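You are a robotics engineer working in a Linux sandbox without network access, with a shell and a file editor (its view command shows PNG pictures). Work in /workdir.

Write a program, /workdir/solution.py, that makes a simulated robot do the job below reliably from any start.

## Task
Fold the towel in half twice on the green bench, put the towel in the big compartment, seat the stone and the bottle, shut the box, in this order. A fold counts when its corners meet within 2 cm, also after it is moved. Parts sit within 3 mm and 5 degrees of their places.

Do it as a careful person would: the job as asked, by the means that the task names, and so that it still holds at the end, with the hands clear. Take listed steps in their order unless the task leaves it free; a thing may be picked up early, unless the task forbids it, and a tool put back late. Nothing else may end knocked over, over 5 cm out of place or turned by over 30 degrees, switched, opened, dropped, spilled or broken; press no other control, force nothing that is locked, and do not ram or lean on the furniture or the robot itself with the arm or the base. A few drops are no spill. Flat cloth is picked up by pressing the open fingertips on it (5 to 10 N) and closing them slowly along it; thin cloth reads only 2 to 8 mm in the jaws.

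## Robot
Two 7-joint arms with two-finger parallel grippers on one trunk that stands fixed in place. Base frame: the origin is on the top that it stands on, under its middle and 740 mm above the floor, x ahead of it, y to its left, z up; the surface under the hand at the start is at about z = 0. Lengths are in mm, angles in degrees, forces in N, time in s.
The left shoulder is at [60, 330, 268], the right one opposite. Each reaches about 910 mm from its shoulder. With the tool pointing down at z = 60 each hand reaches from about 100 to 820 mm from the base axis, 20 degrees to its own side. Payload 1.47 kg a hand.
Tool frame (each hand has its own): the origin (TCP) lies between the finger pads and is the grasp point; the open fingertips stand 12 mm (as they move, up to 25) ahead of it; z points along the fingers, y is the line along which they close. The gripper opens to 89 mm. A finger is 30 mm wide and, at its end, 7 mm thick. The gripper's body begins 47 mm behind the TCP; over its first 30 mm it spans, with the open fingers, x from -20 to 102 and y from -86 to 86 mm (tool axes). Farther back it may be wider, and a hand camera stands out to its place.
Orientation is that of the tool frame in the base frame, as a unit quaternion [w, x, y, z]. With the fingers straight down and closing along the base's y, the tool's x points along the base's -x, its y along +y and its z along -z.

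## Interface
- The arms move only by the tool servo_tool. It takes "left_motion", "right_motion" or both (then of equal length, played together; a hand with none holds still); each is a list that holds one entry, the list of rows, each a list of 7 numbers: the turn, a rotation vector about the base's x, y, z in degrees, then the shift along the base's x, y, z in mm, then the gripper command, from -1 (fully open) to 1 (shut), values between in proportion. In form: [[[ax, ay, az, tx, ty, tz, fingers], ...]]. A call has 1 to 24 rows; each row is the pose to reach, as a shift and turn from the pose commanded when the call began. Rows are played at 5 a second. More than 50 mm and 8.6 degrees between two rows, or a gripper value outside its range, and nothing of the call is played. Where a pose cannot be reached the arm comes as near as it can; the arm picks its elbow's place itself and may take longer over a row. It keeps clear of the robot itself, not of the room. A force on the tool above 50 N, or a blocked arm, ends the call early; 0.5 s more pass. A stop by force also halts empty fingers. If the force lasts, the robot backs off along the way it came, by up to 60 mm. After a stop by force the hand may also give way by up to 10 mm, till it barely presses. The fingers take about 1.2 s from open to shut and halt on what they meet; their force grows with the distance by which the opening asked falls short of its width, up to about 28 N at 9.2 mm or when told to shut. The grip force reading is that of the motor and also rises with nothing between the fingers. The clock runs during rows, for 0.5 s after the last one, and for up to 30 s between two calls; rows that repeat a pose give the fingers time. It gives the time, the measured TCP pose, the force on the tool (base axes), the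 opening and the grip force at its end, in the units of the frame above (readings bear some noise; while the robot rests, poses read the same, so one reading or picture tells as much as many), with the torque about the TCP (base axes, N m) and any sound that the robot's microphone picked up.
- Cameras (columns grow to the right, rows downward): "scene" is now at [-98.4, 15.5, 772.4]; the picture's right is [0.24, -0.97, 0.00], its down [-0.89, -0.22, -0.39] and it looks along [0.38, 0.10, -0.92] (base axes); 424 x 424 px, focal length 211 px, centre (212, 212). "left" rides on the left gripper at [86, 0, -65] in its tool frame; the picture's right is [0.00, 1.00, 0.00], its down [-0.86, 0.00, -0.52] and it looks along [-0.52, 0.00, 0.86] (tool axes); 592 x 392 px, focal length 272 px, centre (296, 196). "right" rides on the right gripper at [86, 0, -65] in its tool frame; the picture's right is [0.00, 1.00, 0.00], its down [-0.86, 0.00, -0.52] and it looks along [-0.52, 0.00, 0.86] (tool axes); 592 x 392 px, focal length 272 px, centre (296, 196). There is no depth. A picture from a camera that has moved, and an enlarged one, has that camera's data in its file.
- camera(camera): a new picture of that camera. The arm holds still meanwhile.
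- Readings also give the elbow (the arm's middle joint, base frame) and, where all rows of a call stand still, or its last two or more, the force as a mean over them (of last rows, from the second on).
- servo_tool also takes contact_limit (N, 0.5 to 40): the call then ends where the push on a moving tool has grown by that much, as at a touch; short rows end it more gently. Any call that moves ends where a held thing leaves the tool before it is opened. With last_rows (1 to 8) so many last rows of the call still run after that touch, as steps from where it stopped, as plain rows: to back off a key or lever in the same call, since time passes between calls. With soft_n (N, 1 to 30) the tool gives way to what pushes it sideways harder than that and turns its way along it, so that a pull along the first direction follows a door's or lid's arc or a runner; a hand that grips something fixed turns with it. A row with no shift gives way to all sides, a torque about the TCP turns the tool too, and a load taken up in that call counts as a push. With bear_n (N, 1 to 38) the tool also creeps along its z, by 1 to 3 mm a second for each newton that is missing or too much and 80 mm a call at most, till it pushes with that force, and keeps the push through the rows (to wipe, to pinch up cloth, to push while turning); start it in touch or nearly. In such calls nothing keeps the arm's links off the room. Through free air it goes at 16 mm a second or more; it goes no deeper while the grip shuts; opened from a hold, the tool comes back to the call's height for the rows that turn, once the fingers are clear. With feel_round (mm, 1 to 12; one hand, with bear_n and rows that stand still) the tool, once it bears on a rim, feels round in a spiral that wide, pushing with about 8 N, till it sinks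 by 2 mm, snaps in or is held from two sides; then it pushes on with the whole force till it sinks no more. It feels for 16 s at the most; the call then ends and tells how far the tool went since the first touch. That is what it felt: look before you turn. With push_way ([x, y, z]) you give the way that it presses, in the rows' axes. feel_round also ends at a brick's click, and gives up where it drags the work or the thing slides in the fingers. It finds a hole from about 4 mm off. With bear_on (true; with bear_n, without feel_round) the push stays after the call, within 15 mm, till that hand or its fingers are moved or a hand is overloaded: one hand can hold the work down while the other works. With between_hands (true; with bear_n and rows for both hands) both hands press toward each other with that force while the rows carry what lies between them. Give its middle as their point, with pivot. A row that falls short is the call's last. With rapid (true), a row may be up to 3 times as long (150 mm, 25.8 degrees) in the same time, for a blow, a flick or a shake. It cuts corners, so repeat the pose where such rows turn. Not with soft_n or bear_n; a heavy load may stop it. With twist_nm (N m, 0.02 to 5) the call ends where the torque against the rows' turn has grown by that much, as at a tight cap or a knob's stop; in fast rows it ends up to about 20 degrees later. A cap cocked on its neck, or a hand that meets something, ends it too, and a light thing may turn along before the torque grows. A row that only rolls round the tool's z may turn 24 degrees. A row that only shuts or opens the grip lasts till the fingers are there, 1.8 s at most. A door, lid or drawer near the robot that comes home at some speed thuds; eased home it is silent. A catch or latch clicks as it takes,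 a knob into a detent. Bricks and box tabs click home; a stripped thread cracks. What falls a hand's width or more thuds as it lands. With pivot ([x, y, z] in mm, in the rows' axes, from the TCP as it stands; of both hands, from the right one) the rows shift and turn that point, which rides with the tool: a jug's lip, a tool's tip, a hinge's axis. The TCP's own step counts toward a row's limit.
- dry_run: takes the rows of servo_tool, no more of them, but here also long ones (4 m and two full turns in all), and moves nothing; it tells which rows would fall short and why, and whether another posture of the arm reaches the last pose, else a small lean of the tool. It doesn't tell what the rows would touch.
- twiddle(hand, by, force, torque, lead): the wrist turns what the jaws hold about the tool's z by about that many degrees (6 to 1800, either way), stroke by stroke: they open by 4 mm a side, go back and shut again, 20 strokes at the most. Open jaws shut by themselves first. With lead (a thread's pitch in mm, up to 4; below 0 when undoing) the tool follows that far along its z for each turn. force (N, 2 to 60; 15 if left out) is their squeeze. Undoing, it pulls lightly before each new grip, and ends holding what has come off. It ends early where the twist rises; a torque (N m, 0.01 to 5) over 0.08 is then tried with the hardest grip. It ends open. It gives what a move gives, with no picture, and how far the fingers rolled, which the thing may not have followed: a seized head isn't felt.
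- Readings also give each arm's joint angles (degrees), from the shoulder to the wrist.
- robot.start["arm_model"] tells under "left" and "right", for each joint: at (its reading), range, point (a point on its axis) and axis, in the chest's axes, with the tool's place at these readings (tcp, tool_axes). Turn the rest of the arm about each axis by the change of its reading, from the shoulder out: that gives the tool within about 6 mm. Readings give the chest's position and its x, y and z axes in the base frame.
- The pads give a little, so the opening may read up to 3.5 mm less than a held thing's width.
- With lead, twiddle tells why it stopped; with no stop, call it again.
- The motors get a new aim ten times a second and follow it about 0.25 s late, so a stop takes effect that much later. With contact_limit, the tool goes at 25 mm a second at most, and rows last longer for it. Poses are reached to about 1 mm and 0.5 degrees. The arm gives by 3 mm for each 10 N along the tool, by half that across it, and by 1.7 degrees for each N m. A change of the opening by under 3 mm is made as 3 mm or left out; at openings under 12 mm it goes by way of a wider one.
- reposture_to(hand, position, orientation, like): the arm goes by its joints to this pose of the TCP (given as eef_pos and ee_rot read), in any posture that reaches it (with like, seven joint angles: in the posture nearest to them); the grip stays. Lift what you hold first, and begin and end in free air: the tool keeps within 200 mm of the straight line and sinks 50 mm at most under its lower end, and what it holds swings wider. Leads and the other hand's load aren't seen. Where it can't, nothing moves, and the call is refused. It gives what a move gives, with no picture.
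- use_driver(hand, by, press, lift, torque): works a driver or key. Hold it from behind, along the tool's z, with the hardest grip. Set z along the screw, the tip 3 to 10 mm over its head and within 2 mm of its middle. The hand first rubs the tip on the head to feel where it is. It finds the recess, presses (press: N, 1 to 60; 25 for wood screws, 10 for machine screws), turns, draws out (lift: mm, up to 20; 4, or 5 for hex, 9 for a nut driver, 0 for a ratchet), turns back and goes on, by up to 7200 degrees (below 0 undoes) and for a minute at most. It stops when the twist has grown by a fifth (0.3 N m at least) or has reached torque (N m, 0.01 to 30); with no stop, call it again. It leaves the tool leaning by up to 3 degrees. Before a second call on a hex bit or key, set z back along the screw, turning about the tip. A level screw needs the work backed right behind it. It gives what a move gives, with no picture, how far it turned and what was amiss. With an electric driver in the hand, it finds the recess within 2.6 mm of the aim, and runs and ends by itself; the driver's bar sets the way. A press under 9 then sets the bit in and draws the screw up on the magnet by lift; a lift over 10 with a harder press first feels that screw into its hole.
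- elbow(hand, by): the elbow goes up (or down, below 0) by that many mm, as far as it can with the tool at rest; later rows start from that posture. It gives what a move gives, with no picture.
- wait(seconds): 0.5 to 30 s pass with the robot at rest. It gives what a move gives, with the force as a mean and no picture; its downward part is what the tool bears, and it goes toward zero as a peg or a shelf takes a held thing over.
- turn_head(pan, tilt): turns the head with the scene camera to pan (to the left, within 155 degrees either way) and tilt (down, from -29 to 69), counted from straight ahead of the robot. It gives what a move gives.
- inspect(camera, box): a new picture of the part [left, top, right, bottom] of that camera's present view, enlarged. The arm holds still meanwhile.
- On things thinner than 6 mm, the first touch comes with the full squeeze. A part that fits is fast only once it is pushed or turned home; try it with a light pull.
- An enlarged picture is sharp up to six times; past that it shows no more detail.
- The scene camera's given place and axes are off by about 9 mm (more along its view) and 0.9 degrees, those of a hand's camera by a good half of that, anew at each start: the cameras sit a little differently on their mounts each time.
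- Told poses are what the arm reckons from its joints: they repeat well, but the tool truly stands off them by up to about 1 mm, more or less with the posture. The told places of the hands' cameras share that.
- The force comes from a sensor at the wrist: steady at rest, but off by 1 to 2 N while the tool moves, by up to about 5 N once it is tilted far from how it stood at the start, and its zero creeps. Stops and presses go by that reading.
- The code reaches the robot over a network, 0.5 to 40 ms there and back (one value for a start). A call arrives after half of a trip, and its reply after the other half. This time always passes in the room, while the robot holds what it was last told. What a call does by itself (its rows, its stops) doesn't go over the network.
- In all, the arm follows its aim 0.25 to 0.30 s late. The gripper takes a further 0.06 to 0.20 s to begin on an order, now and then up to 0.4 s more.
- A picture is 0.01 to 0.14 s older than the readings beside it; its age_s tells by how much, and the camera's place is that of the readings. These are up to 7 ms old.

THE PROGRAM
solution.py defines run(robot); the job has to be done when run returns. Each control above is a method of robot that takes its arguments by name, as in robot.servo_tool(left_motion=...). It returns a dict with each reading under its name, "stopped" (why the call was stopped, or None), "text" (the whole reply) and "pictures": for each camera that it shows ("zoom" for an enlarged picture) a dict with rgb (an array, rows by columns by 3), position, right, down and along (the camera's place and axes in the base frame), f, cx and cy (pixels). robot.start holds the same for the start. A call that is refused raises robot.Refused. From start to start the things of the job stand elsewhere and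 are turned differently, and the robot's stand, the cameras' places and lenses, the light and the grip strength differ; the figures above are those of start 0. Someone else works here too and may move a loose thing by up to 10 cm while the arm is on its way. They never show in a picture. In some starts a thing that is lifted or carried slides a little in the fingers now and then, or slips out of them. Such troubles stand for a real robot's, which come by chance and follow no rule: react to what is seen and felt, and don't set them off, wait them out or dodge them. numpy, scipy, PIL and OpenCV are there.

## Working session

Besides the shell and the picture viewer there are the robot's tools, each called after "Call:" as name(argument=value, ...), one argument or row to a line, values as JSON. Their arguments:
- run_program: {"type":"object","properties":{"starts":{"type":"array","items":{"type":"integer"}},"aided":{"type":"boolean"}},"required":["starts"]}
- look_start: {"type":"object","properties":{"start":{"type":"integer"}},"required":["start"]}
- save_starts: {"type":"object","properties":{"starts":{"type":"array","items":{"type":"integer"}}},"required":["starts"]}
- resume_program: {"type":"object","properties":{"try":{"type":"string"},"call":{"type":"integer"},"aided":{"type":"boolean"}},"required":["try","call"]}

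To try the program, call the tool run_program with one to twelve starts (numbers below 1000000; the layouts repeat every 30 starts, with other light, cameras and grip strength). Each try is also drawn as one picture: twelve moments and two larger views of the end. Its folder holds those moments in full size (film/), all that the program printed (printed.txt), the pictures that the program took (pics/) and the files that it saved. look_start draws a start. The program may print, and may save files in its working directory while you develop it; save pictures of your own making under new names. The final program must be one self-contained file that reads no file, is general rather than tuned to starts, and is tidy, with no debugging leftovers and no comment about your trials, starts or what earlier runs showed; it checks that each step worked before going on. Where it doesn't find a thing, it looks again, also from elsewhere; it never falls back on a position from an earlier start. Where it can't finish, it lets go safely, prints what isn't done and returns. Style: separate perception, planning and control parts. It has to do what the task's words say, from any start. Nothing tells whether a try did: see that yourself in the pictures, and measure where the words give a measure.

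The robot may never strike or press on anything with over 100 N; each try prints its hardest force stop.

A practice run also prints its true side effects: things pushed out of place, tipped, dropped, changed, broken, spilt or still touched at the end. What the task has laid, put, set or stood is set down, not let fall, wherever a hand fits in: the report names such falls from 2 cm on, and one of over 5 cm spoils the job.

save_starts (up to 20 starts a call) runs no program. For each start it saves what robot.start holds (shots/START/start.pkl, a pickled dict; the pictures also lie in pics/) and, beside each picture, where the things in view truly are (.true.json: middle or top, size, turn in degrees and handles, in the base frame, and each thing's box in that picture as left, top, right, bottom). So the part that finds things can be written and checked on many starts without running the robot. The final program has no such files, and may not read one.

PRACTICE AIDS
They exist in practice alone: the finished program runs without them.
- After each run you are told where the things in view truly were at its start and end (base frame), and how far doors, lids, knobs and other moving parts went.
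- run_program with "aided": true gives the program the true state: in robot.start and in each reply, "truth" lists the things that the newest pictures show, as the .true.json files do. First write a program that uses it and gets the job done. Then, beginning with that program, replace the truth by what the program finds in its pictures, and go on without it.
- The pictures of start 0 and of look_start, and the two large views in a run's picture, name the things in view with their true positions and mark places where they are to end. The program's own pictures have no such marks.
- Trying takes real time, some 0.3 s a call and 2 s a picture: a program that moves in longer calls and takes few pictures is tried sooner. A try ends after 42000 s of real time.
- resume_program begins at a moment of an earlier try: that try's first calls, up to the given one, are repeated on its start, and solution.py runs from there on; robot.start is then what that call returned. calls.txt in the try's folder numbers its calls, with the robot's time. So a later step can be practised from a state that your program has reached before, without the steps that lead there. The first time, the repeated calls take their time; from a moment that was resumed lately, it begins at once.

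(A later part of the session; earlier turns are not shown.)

```bash
cd /workdir/dev && cat > tr2.py <<'E'
from views import *
def patch(v,tool,im,s=2.5):
    z,x=np.meshgrid(np.arange(50,-50,-1/s),np.arange(55,-50,-1/s)); P=tool.outward(np.stack([x,0*x,z],-1))
    return v.sample(im,v.project(P))
ims=[]
for f,h in [(f'153_start5/v0{n}.pkl','right') for n in (19,24,28,32,36)]:
    d=pickle.load(open('/workdir/runs/'+f,'rb')); v=load('/workdir/runs/'+f); t=Pose(*d['tool'][h][:2])
    a=(255*(patch(v,t,v.rgb).clip(0,255)/255)**.6).astype(np.uint8); c=patch(v,t,v.colours)
    b=np.dstack([(c[...,0]*160).clip(0,255)]*3).astype(np.uint8); m=np.dstack([patch(v,t,v.material('towel'))*255]*3).astype(np.uint8)
    ims.append(np.vstack([a,b])); print(v.bench_tint, c[137,100], c[137,30], c[20,240], v.pixel_size(t.point))
save(ims,5)
E
python3 tr2.py
```

```text
[-0.25  0.26  4.81] [ 0.41 -0.19 -1.31] [ 0.83 -0.12 -1.01] [ 0.68 -0.05 -0.02] 1.158364401492053
[-0.25  0.26  4.81] [ 0.46 -0.2  -1.66] [ 0.98 -0.05 -1.62] [ 0.61 -0.07  0.01] 1.229414353046765
[-0.25  0.26  4.81] [ 0.41 -0.17 -1.66] [ 0.97 -0.18 -0.54] [ 0.41 -0.18 -0.09] 1.3245833624632608
[-0.25  0.26  4.82] [ 0.63 -0.13 -2.44] [ 1.06 -0.15 -0.69] [ 0.27 -0.24 -0.14] 1.4209229609298533
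[-0.25  0.26  4.8 ] [ 0.45 -0.04 -2.36] [ 1.14 -0.13 -0.71] [ 0.27 -0.24 -0.21] 1.4822734387208345
```

View /workdir/dev/m.png

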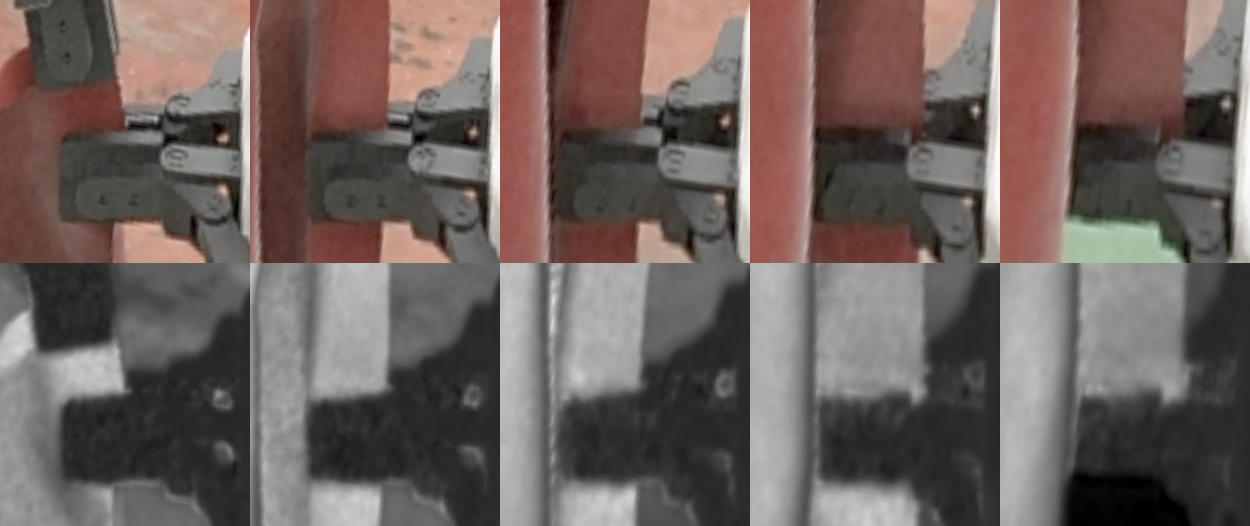

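```bash
cd /workdir && cat > dev/e51.py <<'E'
TOP = np.array([390., 0, 480.])
AHEAD, ABOVE = np.arange(50., -45., -1), np.arange(-50., 45.)
def jaw_sheet(view, tool):
    ahead, above = np.meshgrid(AHEAD, ABOVE)
    return np.clip(6 * (view.sample(view.colours[..., 0], view.project(tool.outward(np.stack([above, 0 * above, ahead], -1)))) - 0.52), -1, 1)
def finger_offset(sheet):
    t = np.ones((49, 18), np.float32); t[6:43, 6:] = -1; t /= np.abs(t).sum()
    score = cv2.matchTemplate(sheet.astype(np.float32), t, cv2.TM_CCORR)[:, 10:30]
    r, c = np.unravel_index(score.argmax(), score.shape); return (r + 43, c + 16), score.max()
def hem_depth(sheet, tip):
    band = sheet[tip[0] + 3:tip[0] + 12, tip[1]:].mean(0); return float(np.r_[0, np.cumsum(band)].argmax())
def side(place, hand, tag):
    arms = place.arms; t = arms.pose(hand); v = place.eyes.enlarge('scene', t.outward(cuboid(250, 2, -110, 140)))
    K = KK(); i = norm(K - t.point).argmin(); note(tag, i, t.inward(K[i]) - [0, 0, 24.5], arms.width(hand))
    im = cv2.resize((255 * (v.rgb / 255) ** .75).astype(np.uint8), (300, 300), interpolation=cv2.INTER_AREA); cv2.putText(im, tag, (4, 14), 0, 0.5, (255, 255, 0)); FILM.append(im); film()
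    return jaw_sheet(v, t)
def film():
    ims = [i[:, (i.shape[1] - 300) // 2:][:, :300] for i in FILM]; ims += [0 * ims[0]] * (-len(ims) % NCOL)
    cv2.imwrite('strip.png', np.vstack([np.hstack(ims[i:i + NCOL]) for i in range(0, len(ims), NCOL)])[..., ::-1])
def trace2(place, holder, length, entry=42., want=20.):
    tr = other(holder); s = SG(holder); arms = place.arms; at = lambda y, d: {tr: hand_pose(tr, TOP + [0, -s * y, -d], 80.)}
    scene_at(place, TOP - [0, 0, 170], 190, 'hang'); print('hang', _S['calls'])
    safe(place, at(0, entry)); arms.grip({tr: 6.}, 4); sh = side(place, tr, 'in'); tip, sc = finger_offset(sh); D = hem_depth(sh, tip); y = 0.; log = [tip, round(float(sc), 2), D]
    for d in (100, 165, length - 60, length - 25, length):
        y += np.clip(D - (want if d > 200 else want + 6), -15, 20)
        if safe(place, at(y, d), 10., contact_limit=5.): log.append('touch')
        D = hem_depth(side(place, tr, f'{d} y{y:.0f}'), tip); log.append((int(y), D))
    arms.grip({tr: 14.}, 2); arms.play({tr: [arms.aim[tr]] * 2}, {tr: 0.}, lenient=True); place.eyes.look('scene')
    t = arms.pose(tr); K = KK(); i = norm(K - t.point).argmin(); print(*log, 'w', arms.width(tr), i, t.inward(K[i]) - [0, 0, 24.5], _S['calls'])
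    return D
def rolled(p, a): return Pose(p.point, p.axes @ turn(2, a))
def swap(place, A):
    B = other(A); s = SG(A); arms = place.arms
    safe(place, {A: hand_pose(A, TOP + [0, s * 130, -40], 45.), B: hand_pose(B, TOP + [0, -s * 70, -30], 40.)}, 25.)
    safe(place, {A: hand_pose(A, TOP + [0, s * 150, -130], 60.), B: hand_pose(B, TOP, 20.)}, 25.)
    arms.grip({A: 60.}, 3); safe(place, {A: hand_pose(A, TOP + [0, s * 220, -60], 70.)}, 25.)
    way = -np.sign(arms.joints(B)[6]); H = hand_pose(B, TOP, 20.)
    arms.play({B: [rolled(H, way * a) for a in np.linspace(0, 180, 23)[1:]]}, lenient=True)
    safe(place, {A: hand_pose(A, TOP + [0, s * 150, -45], 80.)}, 25.); arms.wait(2.); print('swapped', arms.width(B), arms.joints(B))
def cross_hang(robot, b=50., cover=18., w=42.):
    place, _ = restore(robot, '113_start5/s052.pkl'); arms = place.arms; f = Folder(place, Packer(place))
    edge = np.array([201.3, -60, 37.8]); f.stance = (Jaw('left', -1),); f.state = pin(placed(edge, 30), 45, 0, 70)
    rub = Rub(w, 0., 0.2, 0.3, 8.); fr = placed(edge, b, cover - 30)[None]; f._hover(fr[0], rub); f._touch(fr, rub); snap(place, 'left', [176, 130, 416, 370]); f._rub(fr, rub); f._play([f.state] * 3); print(arms.width('left')); snap(place, 'left', [176, 130, 416, 370])
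    f._glide([np.c_[placed(fr, 50, 30), 200, 0]], 30.)
    arms.reposture('left', upright_posture('left', hand_pose('left', TOP, 20))); arms.grip({'right': 60.})
    place.go('right', upright_posture('right', hand_pose('right', TOP + [0, -150, -45], 80.)))
    arms.reply = arms.robot.turn_head(pan=0., tilt=46.); place.eyes.look('scene'); arms.wait(2.); keep(place); snap(place, 'left', [176, 130, 416, 370])
    return place
def run(robot):
    try:
        place = cross_hang(robot); D = trace2(place, 'left', 225.)
    except Exception: print(traceback.format_exc()[-400:])
E
python3 dev/build.py dev/tail.py dev/res.py dev/e42.py dev/e44.py dev/e49.py dev/e51.py
```

```text
(no output)
```

Call:
resume_program(
  try="137_start5",
  call=59,
  aided=true,
)

```text
start 5: the program ran to its end; ended at 157 s after 33 calls; force stops 0; side effects: shop towel is still touched; picture: runs/158_start5/film.png
truly, at the start (base frame, mm): towel middle [252.0, 42.0, 18.0], its own corners [[270.0, 50.0, 1.0], [282.0, 113.0, 26.0], [289.0, 98.0, 42.0], [212.0, -70.0, 1.0]], 26% lying open; green bench top [150.0, 38.0, 0.0], turned 96.0 degrees; big compartment top [295.0, 355.0, 6.0], turned -2.0 degrees; cleaning kit box middle [296.0, 386.0, 31.0], turned -2.0 degrees; oilstone middle [411.0, -6.0, 13.0], turned 30.0 degrees; dropper bottle middle [412.0, -352.0, 23.0], turned 126.0 degrees; kit box lid middle [335.0, -181.0, 20.0], turned 96.0 degrees
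truly, at the end (base frame, mm): towel middle [387.0, 26.0, 295.0], its own corners [[390.0, -91.0, 252.0], [325.0, 63.0, 106.0], [443.0, 51.0, 206.0], [381.0, -12.0, 455.0]], 14% lying open; green bench top [150.0, 38.0, 0.0], turned 96.0 degrees; big compartment top [295.0, 355.0, 6.0], turned -2.0 degrees; cleaning kit box middle [296.0, 386.0, 31.0], turned -2.0 degrees; oilstone middle [411.0, -6.0, 13.0], turned 30.0 degrees; dropper bottle middle [412.0, -352.0, 23.0], turned 126.0 degrees; kit box lid middle [272.0, -200.0, 20.0], turned 97.0 degrees
2.9
hang 17
(np.int64(53), np.int64(24)) 0.88 17.0 (-9, 34.0) (-1, 47.0) (19, 45.0) (38, 46.0) (58, 44.0) w 2.4 0 [ -8.8  -0.2 -32.1] 33
```

View /workdir/runs/158_start5/strip.png

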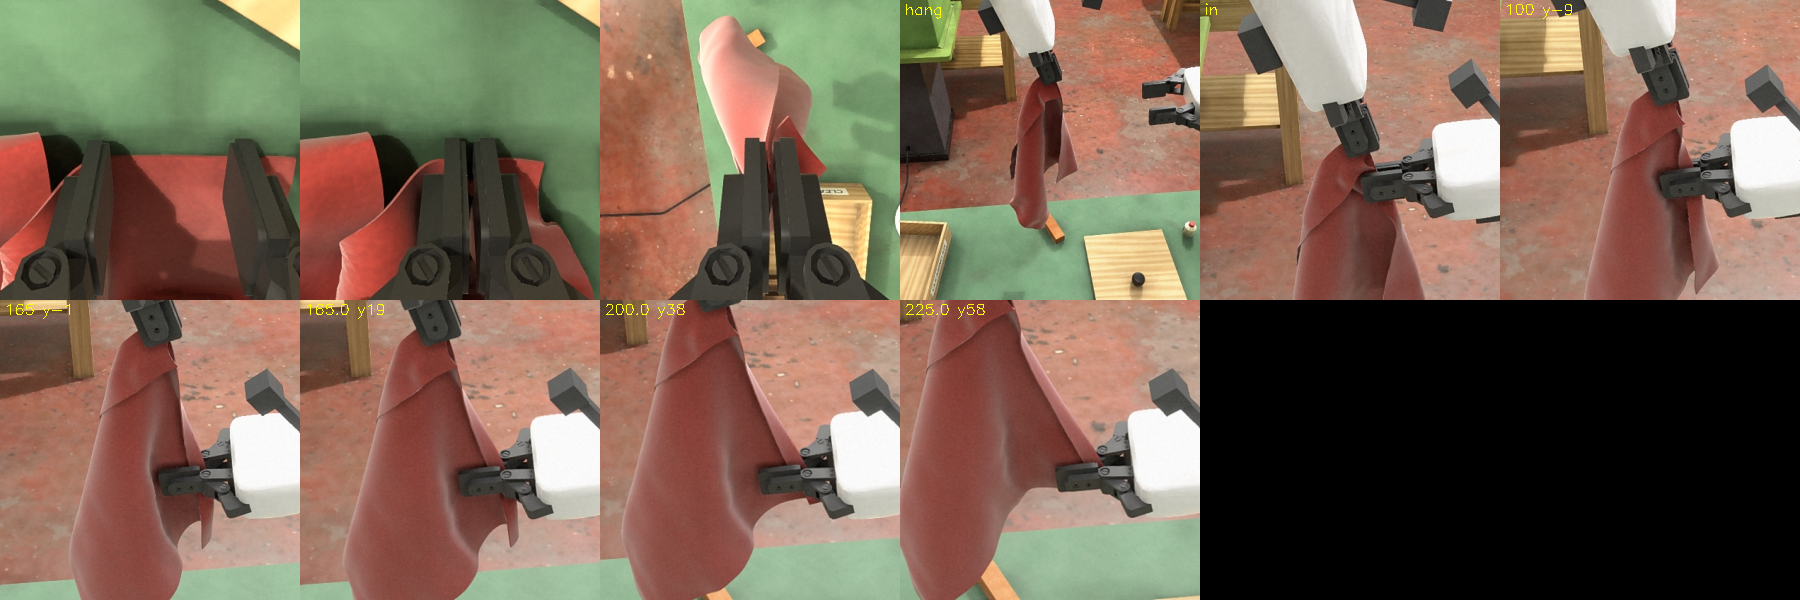

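```bash
cd /workdir && cat > dev/e52.py <<'E'
def trace2(place, holder, length, entry=42., want=20., gap=6., slope=0.25, y=0.):
    tr = other(holder); s = SG(holder); arms = place.arms; at = lambda y, d: {tr: hand_pose(tr, TOP + [0, -s * y, -np.sqrt(d * d - y * y)], 80.)}
    safe(place, at(y, entry)); arms.grip({tr: gap}, 4); sh = side(place, tr, 'in'); tip, sc = finger_offset(sh); D = hem_depth(sh, tip); log = [round(float(sc), 2), int(D)]
    ds = np.linspace(entry, length, 9)
    for d in ds[1:]:
        y += slope * (ds[1] - ds[0]) + np.clip(D - want, -10, 15)
        if safe(place, at(y, d), 10., contact_limit=5.): log.append('touch')
        D = hem_depth(side(place, tr, f'{d:.0f} y{y:.0f}'), tip); log.append(f'{y:.0f}:{D:.0f}')
    arms.grip({tr: 14.}, 2); arms.play({tr: [arms.aim[tr]] * 2}, {tr: 0.}, lenient=True); D = hem_depth(side(place, tr, 'shut'), tip)
    t = arms.pose(tr); K = KK(); i = norm(K - t.point).argmin(); print(*log, 'w', arms.width(tr), D, i, t.inward(K[i]) - [0, 0, 24.5], _S['calls'])
    return D
NCOL = 5
def run(robot):
    try:
        place, _ = restore(robot, '113_start5/s052.pkl'); place.arms.opening['left'] = 0.; place.eyes.look('scene')
        D = trace2(place, 'left', 232.)
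    except Exception: print(traceback.format_exc()[-400:])
E
echo 'python3 dev/build.py dev/tail.py dev/res.py dev/e42.py dev/e44.py dev/e49.py dev/e51.py dev/e52.py "$@"' > dev/b.sh; sh dev/b.sh
```

```text
(no output)
```

Call:
resume_program(
  try="158_start5",
  call=76,
  aided=true,
)

```text
start 5: the program ran to its end; ended at 158 s after 23 calls; force stops 0; side effects: shop towel is still touched; picture: runs/159_start5/film.png
truly, at the start (base frame, mm): towel middle [252.0, 42.0, 18.0], its own corners [[270.0, 50.0, 1.0], [282.0, 113.0, 26.0], [289.0, 98.0, 42.0], [212.0, -70.0, 1.0]], 26% lying open; green bench top [150.0, 38.0, 0.0], turned 96.0 degrees; big compartment top [295.0, 355.0, 6.0], turned -2.0 degrees; cleaning kit box middle [296.0, 386.0, 31.0], turned -2.0 degrees; oilstone middle [411.0, -6.0, 13.0], turned 30.0 degrees; dropper bottle middle [412.0, -352.0, 23.0], turned 126.0 degrees; kit box lid middle [335.0, -181.0, 20.0], turned 96.0 degrees
truly, at the end (base frame, mm): towel middle [387.0, 25.0, 296.0], its own corners [[390.0, -97.0, 253.0], [340.0, 34.0, 103.0], [423.0, 82.0, 206.0], [378.0, -11.0, 454.0]], 14% lying open; green bench top [150.0, 38.0, 0.0], turned 96.0 degrees; big compartment top [295.0, 355.0, 6.0], turned -2.0 degrees; cleaning kit box middle [296.0, 386.0, 31.0], turned -2.0 degrees; oilstone middle [411.0, -6.0, 13.0], turned 30.0 degrees; dropper bottle middle [412.0, -352.0, 23.0], turned 126.0 degrees; kit box lid middle [272.0, -200.0, 20.0], turned 97.0 degrees
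0.91 20 6:18 10:24 20:26 32:27 45:26 57:25 68:25 78:24 w 2.4 23.0 0 [-12.   -0.2 -17.6] 23
```

View /workdir/runs/159_start5/strip.png

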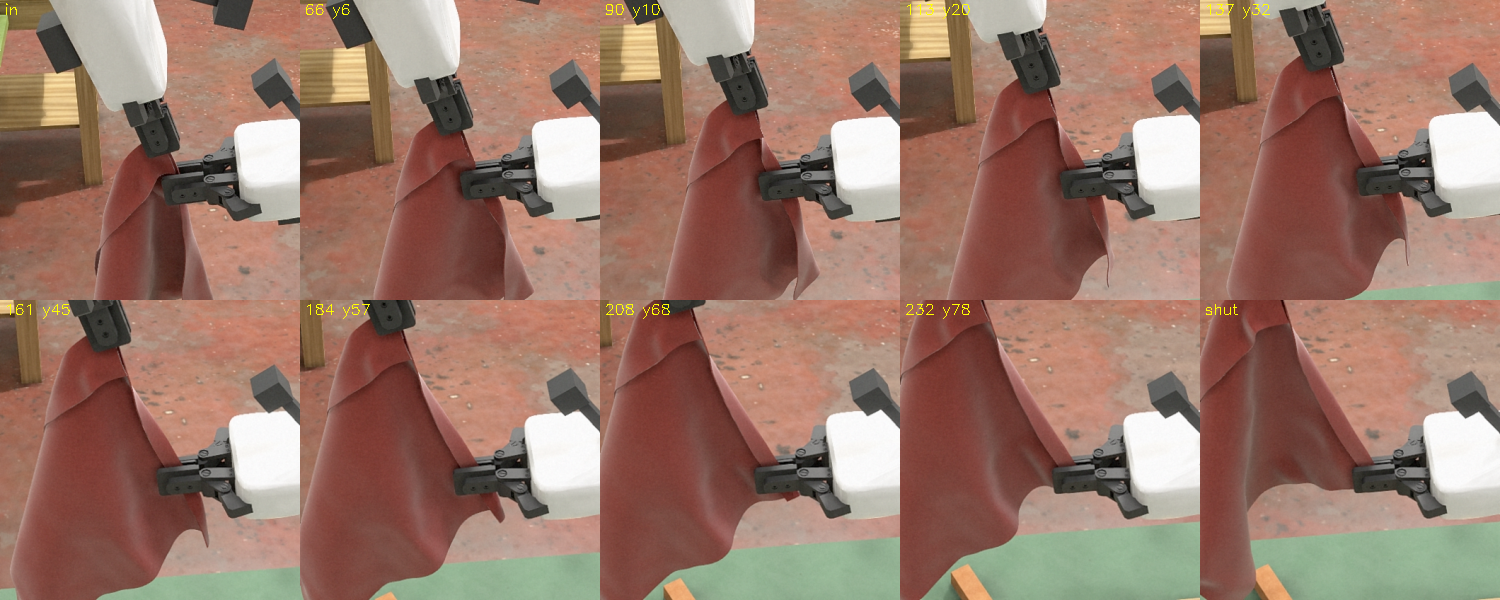

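```bash
cd /workdir/dev && cat > zv.py <<'E'
from views import *
ims=[]
r=sys.argv[1]; fs=sorted(glob.glob(f'/workdir/runs/{r}*/v*.pkl')); a,b,c,d=map(float,sys.argv[2].split(','))
for n in sys.argv[3:]:
    f=[f for f in fs if f.endswith(f'v{int(n):03d}.pkl')][0]; im=np.asarray(pickle.load(open(f,'rb'))['pic']['rgb']); h,w=im.shape[:2]
    im=(255*(im[int(b*h):int(d*h),int(a*w):int(c*w)]/255)**.7).astype(np.uint8); ims.append(cv2.resize(im,(int(im.shape[1]*400/im.shape[0]),400),interpolation=cv2.INTER_CUBIC))
save(ims,5)
E
ls ../runs/159_start5 | tr '\n' ' '; python3 zv.py 159 0.25,0.15,0.75,0.85 4 6 8 12 16
```

```text
calls.txt film film.png log.txt pics printed.txt solution.py strip.png v001.pkl v004.pkl v006.pkl v008.pkl v010.pkl v012.pkl v014.pkl v016.pkl v018.pkl v020.pkl v023.pkl 
```

View /workdir/dev/m.png

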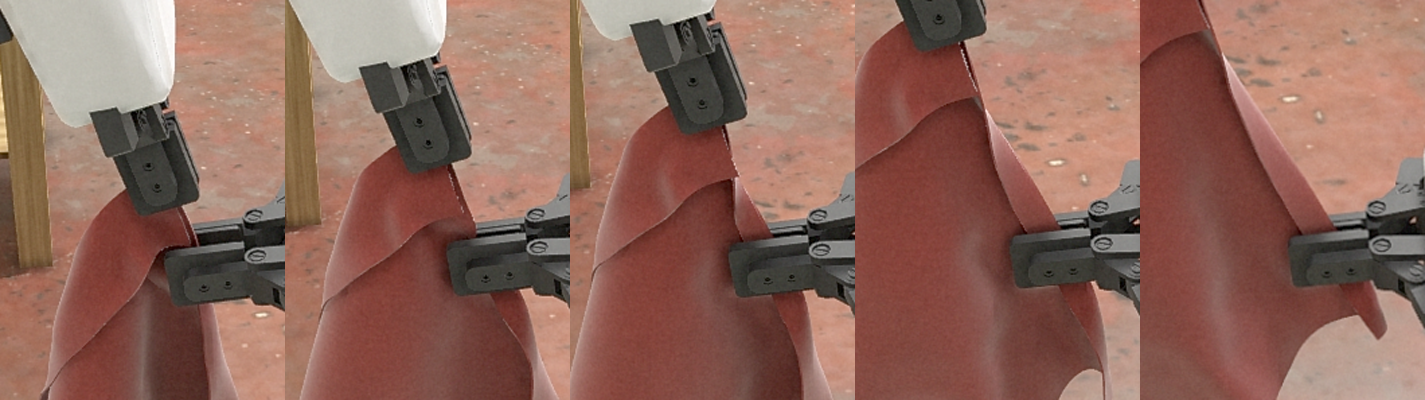

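```bash
cd /workdir && cat dev/e41.py | tail -22; ls runs/132_start0 | tr '\n' ' '; python3 - <<'E'
import cv2,numpy as np
ims=[cv2.imread(f'/workdir/runs/132_start{s}/strip.png') for s in range(10)]
print([None if i is None else i.shape for i in ims])
E
cat runs/132_start[0-3]/printed.txt
```

```text
        i = c.index + way * room; holds.append(Hold(Stroke('spread', (0.,), 150. + way, 325.), [bite(i)], 150 - 60 * tip(c) - 30 * hem(i) - 0.5 * min(T.smooth_run(c.index, way), 110)))
    Stroke.stances = property(lambda s: [(Jaw(h, -1 if s.width > 150 else 1),) for h in HANDS] if s.width in (149, 151) else STANCES(s))
    course, approach = f._choose(holds); note('BITE', course.stroke, course.stance, course.cost); tw('bite', course.carry[0][0, :3], note)
    return course, approach
STANCES = Stroke.stances.fget
def run(robot):
    place = _S['place'] = Workplace(Spy(robot)); arms = place.arms
    try:
        place.survey(); f = Folder(place, Packer(place))
        for k in range(4):
            try:
                course, approach = first_bite(place, f); f._take_hold(course, approach)
                if course.stroke is SHIFT: f._slide(course); f.let_go(); continue
                f._glide(course.carry[1:3], 32.); f._check_grip(); break
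            except Trouble: f.let_go()
        holder = f.hands[0]; taker = other(holder); place.towel = None; s = SG(holder)
        arms.reposture(holder, upright_posture(holder, hand_pose(holder, MEET + [0, 80 * s, 200]))); arms.grip({taker: 40.})
        place.go(taker, upright_posture(taker, hand_pose(taker, MEET + [0, -120 * s, 44], 70.)))
        arms.reply = arms.robot.turn_head(pan=0., tilt=46.); place.eyes.look('scene'); arms.wait(5.); keep(place); print(holder, _S['calls'], arms.width(holder))
        for lean in (0, 15, 30, 45, 0, -20, 0):
            ease(place, {holder: hand_pose(holder, MEET + [0, 80 * s, 200], lean)}); shots(place, holder, lean)
    except Exception: print(traceback.format_exc()[-300:])
calls.txt film film.png log.txt pics printed.txt s120.pkl solution.py v002.pkl v006.pkl v008.pkl v010.pkl v012.pkl v014.pkl v016.pkl v018.pkl v020.pkl v023.pkl v025.pkl v026.pkl v027.pkl v029.pkl v031.pkl v034.pkl v035.pkl v036.pkl v038.pkl v040.pkl v043.pkl v045.pkl v047.pkl v049.pkl v051.pkl v054.pkl v060.pkl v065.pkl v069.pkl v077.pkl v080.pkl v089.pkl v092.pkl v097.pkl v100.pkl v111.pkl v119.pkl v122.pkl v123.pkl v124.pkl v126.pkl v127.pkl v128.pkl v130.pkl v131.pkl v132.pkl v134.pkl v135.pkl v136.pkl v138.pkl v139.pkl v140.pkl v142.pkl v143.pkl v144.pkl v146.pkl v147.pkl v148.pkl [None, None, None, None, None, None, None, None, None, None]
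left 120 2.4
left 80 2.9
right 103 2.0
left 112 2.4[ WARN:0@0.008] global loadsave.cpp:275 findDecoder imread_('/workdir/runs/132_start0/strip.png'): can't open/read file: check file path/integrity
[ WARN:0@0.008] global loadsave.cpp:275 findDecoder imread_('/workdir/runs/132_start1/strip.png'): can't open/read file: check file path/integrity
[ WARN:0@0.008] global loadsave.cpp:275 findDecoder imread_('/workdir/runs/132_start2/strip.png'): can't open/read file: check file path/integrity
[ WARN:0@0.008] global loadsave.cpp:275 findDecoder imread_('/workdir/runs/132_start3/strip.png'): can't open/read file: check file path/integrity
[ WARN:0@0.008] global loadsave.cpp:275 findDecoder imread_('/workdir/runs/132_start4/strip.png'): can't open/read file: check file path/integrity
[ WARN:0@0.008] global loadsave.cpp:275 findDecoder imread_('/workdir/runs/132_start5/strip.png'): can't open/read file: check file path/integrity
[ WARN:0@0.008] global loadsave.cpp:275 findDecoder imread_('/workdir/runs/132_start6/strip.png'): can't open/read file: check file path/integrity
[ WARN:0@0.008] global loadsave.cpp:275 findDecoder imread_('/workdir/runs/132_start7/strip.png'): can't open/read file: check file path/integrity
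[ WARN:0@0.008] global loadsave.cpp:275 findDecoder imread_('/workdir/runs/132_start8/strip.png'): can't open/read file: check file path/integrity
[ WARN:0@0.008] global loadsave.cpp:275 findDecoder imread_('/workdir/runs/132_start9/strip.png'): can't open/read file: check file path/integrity
```

```bash
cd /workdir/dev && cat > tr3.py <<'E'
from views import *
ims=[]
for k in (2,):
  for s in range(10):
    fs=sorted(glob.glob(f'/workdir/runs/132_start{s}/v*.pkl'))[-21:]; h=open(f'/workdir/runs/132_start{s}/printed.txt').read().split()[0]; col=[]
    for f in [fs[0],fs[3*k],fs[1]]:
        v=load(f); t=v.tool[h]; p=t.outward([0,0,24.5]); sg=1 if h=='left' else -1
        if v.cam=='scene':
            y,z=np.meshgrid(np.arange(40,-110,-1.),np.arange(30,-130,-1.)); im=v.sample(v.rgb,v.project(p+np.stack([0*y,sg*y,z],-1)))
        else: im=cv2.resize(v.rgb,(150,int(150*v.rgb.shape[0]/v.rgb.shape[1])),interpolation=cv2.INTER_AREA)
        col.append((255*(im.clip(0,255)/255)**.7).astype(np.uint8))
        if v.cam=='scene': K=np.array(v.truth['towel']['own_corners'])-p; print(s,(K[norm(K).argmin()]*[1,-sg,-1]).round(),end=' ')
    print(); ims.append(np.vstack(col))
save(ims,10)
E
python3 tr3.py
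```

```text
0 [ 41. -13. -13.] 
1 [ 37. -43.   3.] 
2 [ -4. -42.  81.] 
3 [ 41. -20.  -3.] 
4 [10. 61. 78.] 
5 [-39. -40.   2.] 
6 [ 28. -45. -11.] 
7 [ -9. -65.  -3.] 
8 [ 43. -24.   1.] 
9 [-46.  14.  16.] 
```

View /workdir/dev/m.png

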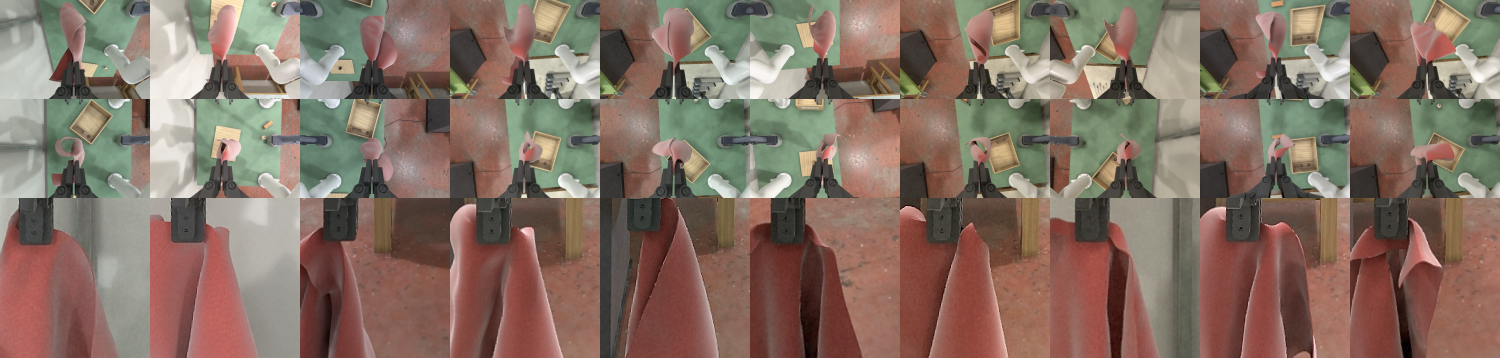

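```bash
cd /workdir && cat > dev/e53.py <<'E'
NCOL = 6
MEET = np.array([390., 0, 460.])
def level(hand, y, lean, roll, dx=0., dz=0.): return rolled(hand_pose(hand, MEET + [dx, y, dz], lean), roll)
def shots(place, A, tag):
    side(place, A, tag); snap(place, A, [196, 130, 396, 330]); snap(place, other(A), [176, 80, 416, 320]); film(); K = KK() - MEET; print(tag, _S['calls'], K[norm(K).argmin()])
def run(robot):
    try:
        place, _ = restore(robot, '113_start5/s052.pkl'); arms = place.arms; arms.opening['left'] = 0.; place.eyes.look('scene'); A, B = 'left', 'right'
        print(KK()[3] - TOP)
        r = 90 if level(A, 0, 70, 90).axes[2, 1] > 0 else -90; print(r, level(A, 0, 70, r).axes[:, 0], level(B, 0, 70, r).axes[:, 0])
        for lean in (50, 75, 95):
            safe(place, {A: level(A, 0, lean, r), B: level(B, -70, 90, r)}, 25., {A: 0., B: 40.}, settle=5); shots(place, A, str(lean))
        print(arms.joints(A), arms.joints(B))
    except Exception: print(traceback.format_exc()[-400:])
E
sh dev/b.sh dev/e53.py
```

```text
(no output)
```

Call:
resume_program(
  try="158_start5",
  call=76,
  aided=true,
)

```text
start 5: the program ran to its end; ended at 122 s after 1 calls; force stops 0; side effects: shop towel is still touched; picture: runs/160_start5/film.png
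truly, at the start (base frame, mm): towel middle [252.0, 42.0, 18.0], its own corners [[270.0, 50.0, 1.0], [282.0, 113.0, 26.0], [289.0, 98.0, 42.0], [212.0, -70.0, 1.0]], 26% lying open; green bench top [150.0, 38.0, 0.0], turned 96.0 degrees; big compartment top [295.0, 355.0, 6.0], turned -2.0 degrees; cleaning kit box middle [296.0, 386.0, 31.0], turned -2.0 degrees; oilstone middle [411.0, -6.0, 13.0], turned 30.0 degrees; dropper bottle middle [412.0, -352.0, 23.0], turned 126.0 degrees; kit box lid middle [335.0, -181.0, 20.0], turned 96.0 degrees
truly, at the end (base frame, mm): towel middle [390.0, 24.0, 295.0], its own corners [[378.0, -11.0, 238.0], [361.0, 14.0, 102.0], [410.0, 88.0, 205.0], [380.0, -12.0, 454.0]], 14% lying open; green bench top [150.0, 38.0, 0.0], turned 96.0 degrees; big compartment top [295.0, 355.0, 6.0], turned -2.0 degrees; cleaning kit box middle [296.0, 386.0, 31.0], turned -2.0 degrees; oilstone middle [411.0, -6.0, 13.0], turned 30.0 degrees; dropper bottle middle [412.0, -352.0, 23.0], turned 126.0 degrees; kit box lid middle [272.0, -200.0, 20.0], turned 97.0 degrees
[-10. -12. -26.]
-90 [ 1. -0.  0.] [-1. -0.  0.]
n, r), B: level(B, -70, 90, r)}, 25., {A: 0., B: 40.}, settle=5); shots(place, A, str(lean))
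    ~~~~^^^^^^^^^^^^^^^^^^^^^^^^^^^^^^^^^^^^^^^^^^^^^^^^^^^^^^^^^^^^^^^^^^^^^^^^^^^^^^^^^^^^^^^^^^^
  File "solution.py", line 2734, in safe
    if m < 8 or g < -12: raise Trouble(f'unsafe {m:.0f} {g:.0f}')
                         ^^^^^^^^^^^^^^^^^^^^^^^^^^^^^^^^^^^^^^^^
<run_path>.Trouble: unsafe -85 66
```

View /workdir/runs/160_start5/strip.png

```text
The path /workdir/runs/160_start5/strip.png does not exist. Please provide a valid path.
```

```bash
cd /workdir/dev && cat > air.py <<'E'
from off import *
def SG(hand): return 1 if hand == 'left' else -1
def hp(hand, tip, lean=0., roll=0., turned=0.):
    a = tool_axes(SG(hand) * (90 + turned), lean) @ turn(2, SG(hand) * roll); return Pose(np.array(tip, float) * [1, SG(hand), 1] - 24.5 * a[:, 2], a)
walls=[(np.array([613.,0]),np.array([-1.,0])),(np.array([-156.,0]),np.array([1.,0]))]
def mg(h,q): return np.minimum(np.minimum(room_gap(h,q,walls),3*joint_slack(q)),reach_slack(q))
E
python3 - <<'E'
from air import *
for lean in (20,45,60,75,90):
  for roll in (0,90,-90,180):
    q=upright_posture('left',hp('left',(390,0,460),lean,roll)); print(lean,roll,hp('left',(390,0,460),lean,roll).axes[:,0].round(1),int(mg('left',q)),q.round().astype(int)) if lean in (20,60,90) else 0
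q0=upright_posture('left',hp('left',(390,0,460),20))
for r in (90,-90):
  q=follow('left',q0,straight(hp('left',(390,0,460),20),hp('left',(390,0,460),75,r))); print(r,q[::4].round())
E
```

```text
20 0 [-0.  -0.9  0.3] 102 [-36  -9   0  89 -16  88  53]
20 90 [-1.  0.  0.] 95 [-36  -9   0  89 -16  88 143]
20 -90 [ 1. -0.  0.] 102 [-36  -9   0  89 -16  88 -37]
20 180 [-0.   0.9 -0.3] 102 [ -36   -9    0   89  -16   88 -127]
60 0 [-0.  -0.5  0.9] 65 [-20 -26   0 122 -60  69  86]
60 90 [-1.  0.  0.] -2 [-20 -26   0 122 -60  69 176]
60 -90 [ 1. -0.  0.] 65 [-20 -26   0 122 -60  69  -4]
60 180 [-0.   0.5 -0.9] 65 [-20 -26   0 122 -60  69 -94]
90 0 [-0. -0.  1.] 62 [-13 -25   0 139 -95  78 114]
90 90 [-1.  0.  0.] 56 [ -13  -25    0  139  -95   78 -156]
90 -90 [ 1. -0.  0.] 62 [-13 -25   0 139 -95  78  24]
90 180 [-0.  0. -1.] 62 [-13 -25   0 139 -95  78 -66]
90 [[-36. -13.   0.  96. -17.  81.  60.]
 [-41. -27.   6. 117. -26.  58.  93.]
 [-54. -35.  19. 131. -42.  43. 135.]
 [-72. -39.  39. 134. -55.  44. 179.]]
-90 [[-35.  -9.   2.  90. -21.  88.  50.]
 [-31. -12.   7.  99. -40.  86.  36.]
 [-29. -18.  10. 115. -57.  79.  23.]
 [-28. -27.   9. 132. -75.  67.   9.]]
```

```bash
cd /workdir && sed -i 's/B: level(B, -70, 90, r)}/B: level(B, -70, 90, -r)}/' dev/e53.py && sh dev/b.sh dev/e53.py
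```

```text
(no output)
```

Call:
resume_program(
  try="158_start5",
  call=76,
  aided=true,
)

```text
start 5: the program ran to its end; ended at 131 s after 13 calls; force stops 0; side effects: shop towel is still touched; picture: runs/161_start5/film.png
truly, at the start (base frame, mm): towel middle [252.0, 42.0, 18.0], its own corners [[270.0, 50.0, 1.0], [282.0, 113.0, 26.0], [289.0, 98.0, 42.0], [212.0, -70.0, 1.0]], 26% lying open; green bench top [150.0, 38.0, 0.0], turned 96.0 degrees; big compartment top [295.0, 355.0, 6.0], turned -2.0 degrees; cleaning kit box middle [296.0, 386.0, 31.0], turned -2.0 degrees; oilstone middle [411.0, -6.0, 13.0], turned 30.0 degrees; dropper bottle middle [412.0, -352.0, 23.0], turned 126.0 degrees; kit box lid middle [335.0, -181.0, 20.0], turned 96.0 degrees
truly, at the end (base frame, mm): towel middle [369.0, -5.0, 278.0], its own corners [[391.0, -14.0, 219.0], [389.0, -14.0, 85.0], [334.0, -39.0, 187.0], [396.0, -27.0, 471.0]], 12% lying open; green bench top [150.0, 38.0, 0.0], turned 96.0 degrees; big compartment top [295.0, 355.0, 6.0], turned -2.0 degrees; cleaning kit box middle [296.0, 386.0, 31.0], turned -2.0 degrees; oilstone middle [411.0, -6.0, 13.0], turned 30.0 degrees; dropper bottle middle [412.0, -352.0, 23.0], turned 126.0 degrees; kit box lid middle [272.0, -200.0, 20.0], turned 97.0 degrees
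[-10. -12. -26.]
-90 [ 1. -0.  0.] [-1. -0.  0.]
50 5 [  6. -30.  -8.]
75 9 [  7. -27.  10.]
95 13 [  6. -27.  11.]
[-33.5 -25.4  17.3 140.6 -96.   73.3  29. ] [-10.7 -27.3   6.5 140.2  91.1  95.4 -23.2]
```

View /workdir/runs/161_start5/strip.png

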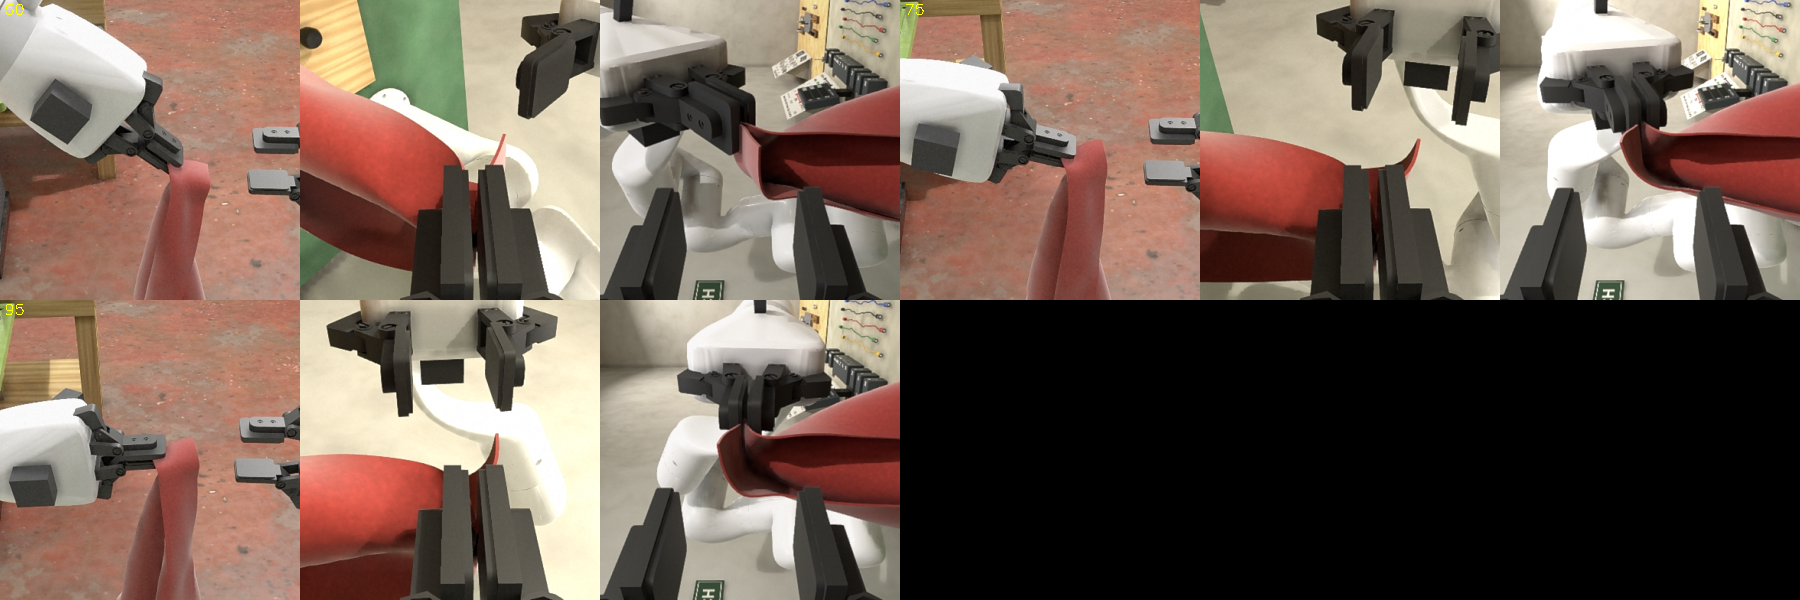

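```bash
cd /workdir && cat > dev/e54.py <<'E'
def handover(place, A, r, dx=3.):
    B = other(A); arms = place.arms; s = SG(A)
    safe(place, {A: level(A, 0, 80, r), B: level(B, -s * 45, 90, -r, dx, 5)}, 25., {A: 0., B: 40.})
    print(safe(place, {B: level(B, -s * 8, 90, -r, dx, 5)}, 10., contact_limit=5.) if 0 else arms.move({B: level(B, -s * 8, 90, -r, dx, 5)}, step=10., settle=1, lenient=True), arms.pose(B).outward([0, 0, 24.5]) - MEET)
    snap(place, B, [196, 130, 396, 330]); arms.grip({B: 14.}, 3); arms.play({B: [arms.aim[B]] * 2}, {B: 0.}, lenient=True); snap(place, B, [196, 130, 396, 330]); print(arms.width(B), arms.pose(B).inward(KK()[3]) - [0, 0, 24.5])
    arms.grip({A: 40.}, 3); arms.move({A: level(A, s * 90, 80, r)}, step=20., lenient=True); snap(place, B, [196, 130, 396, 330])
    safe(place, {B: hand_pose(B, TOP, 20.), A: hand_pose(A, TOP + [0, s * 150, -45], 80.)}, 25., {A: 50., B: 0.}, settle=6)
    scene_at(place, TOP - [0, 0, 170], 190, 'hang'); snap(place, B, [176, 130, 416, 370]); film(); print('hang', _S['calls'], arms.width(B))
def run(robot):
    try:
        place, _ = restore(robot, '113_start5/s052.pkl'); arms = place.arms; arms.opening['left'] = 0.; place.eyes.look('scene')
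        handover(place, 'left', -90); trace2(place, 'right', 270., entry=38., want=18., gap=5., slope=0.1, y=3.)
    except Exception: print(traceback.format_exc()[-400:])
NCOL = 5
E
sh dev/b.sh dev/e53.py dev/e54.py
```

```text
(no output)
```

Call:
resume_program(
  try="161_start5",
  call=89,
  aided=true,
)

```text
start 5: the program ran to its end; ended at 173 s after 36 calls; force stops 0; side effects: shop towel is still touched; picture: runs/162_start5/film.png
truly, at the start (base frame, mm): towel middle [252.0, 42.0, 18.0], its own corners [[270.0, 50.0, 1.0], [282.0, 113.0, 26.0], [289.0, 98.0, 42.0], [212.0, -70.0, 1.0]], 26% lying open; green bench top [150.0, 38.0, 0.0], turned 96.0 degrees; big compartment top [295.0, 355.0, 6.0], turned -2.0 degrees; cleaning kit box middle [296.0, 386.0, 31.0], turned -2.0 degrees; oilstone middle [411.0, -6.0, 13.0], turned 30.0 degrees; dropper bottle middle [412.0, -352.0, 23.0], turned 126.0 degrees; kit box lid middle [335.0, -181.0, 20.0], turned 96.0 degrees
truly, at the end (base frame, mm): towel middle [389.0, -24.0, 274.0], its own corners [[390.0, 70.0, 203.0], [381.0, -72.0, 75.0], [373.0, 5.0, 219.0], [389.0, -8.0, 499.0]], 16% lying open; green bench top [150.0, 38.0, 0.0], turned 96.0 degrees; big compartment top [295.0, 355.0, 6.0], turned -2.0 degrees; cleaning kit box middle [296.0, 386.0, 31.0], turned -2.0 degrees; oilstone middle [411.0, -6.0, 13.0], turned 30.0 degrees; dropper bottle middle [412.0, -352.0, 23.0], turned 126.0 degrees; kit box lid middle [272.0, -200.0, 20.0], turned 97.0 degrees
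False [ 3.  -7.6  5.2]
1.9 [  1.    0.2 -21. ]
hang 13 1.7
0.84 6 -4:16 -3:18 -0:19 4:22 11:24 19:25 29:24 38:29 w 1.9 29.0 0 [-14.8   0.4 -29. ] 36
```

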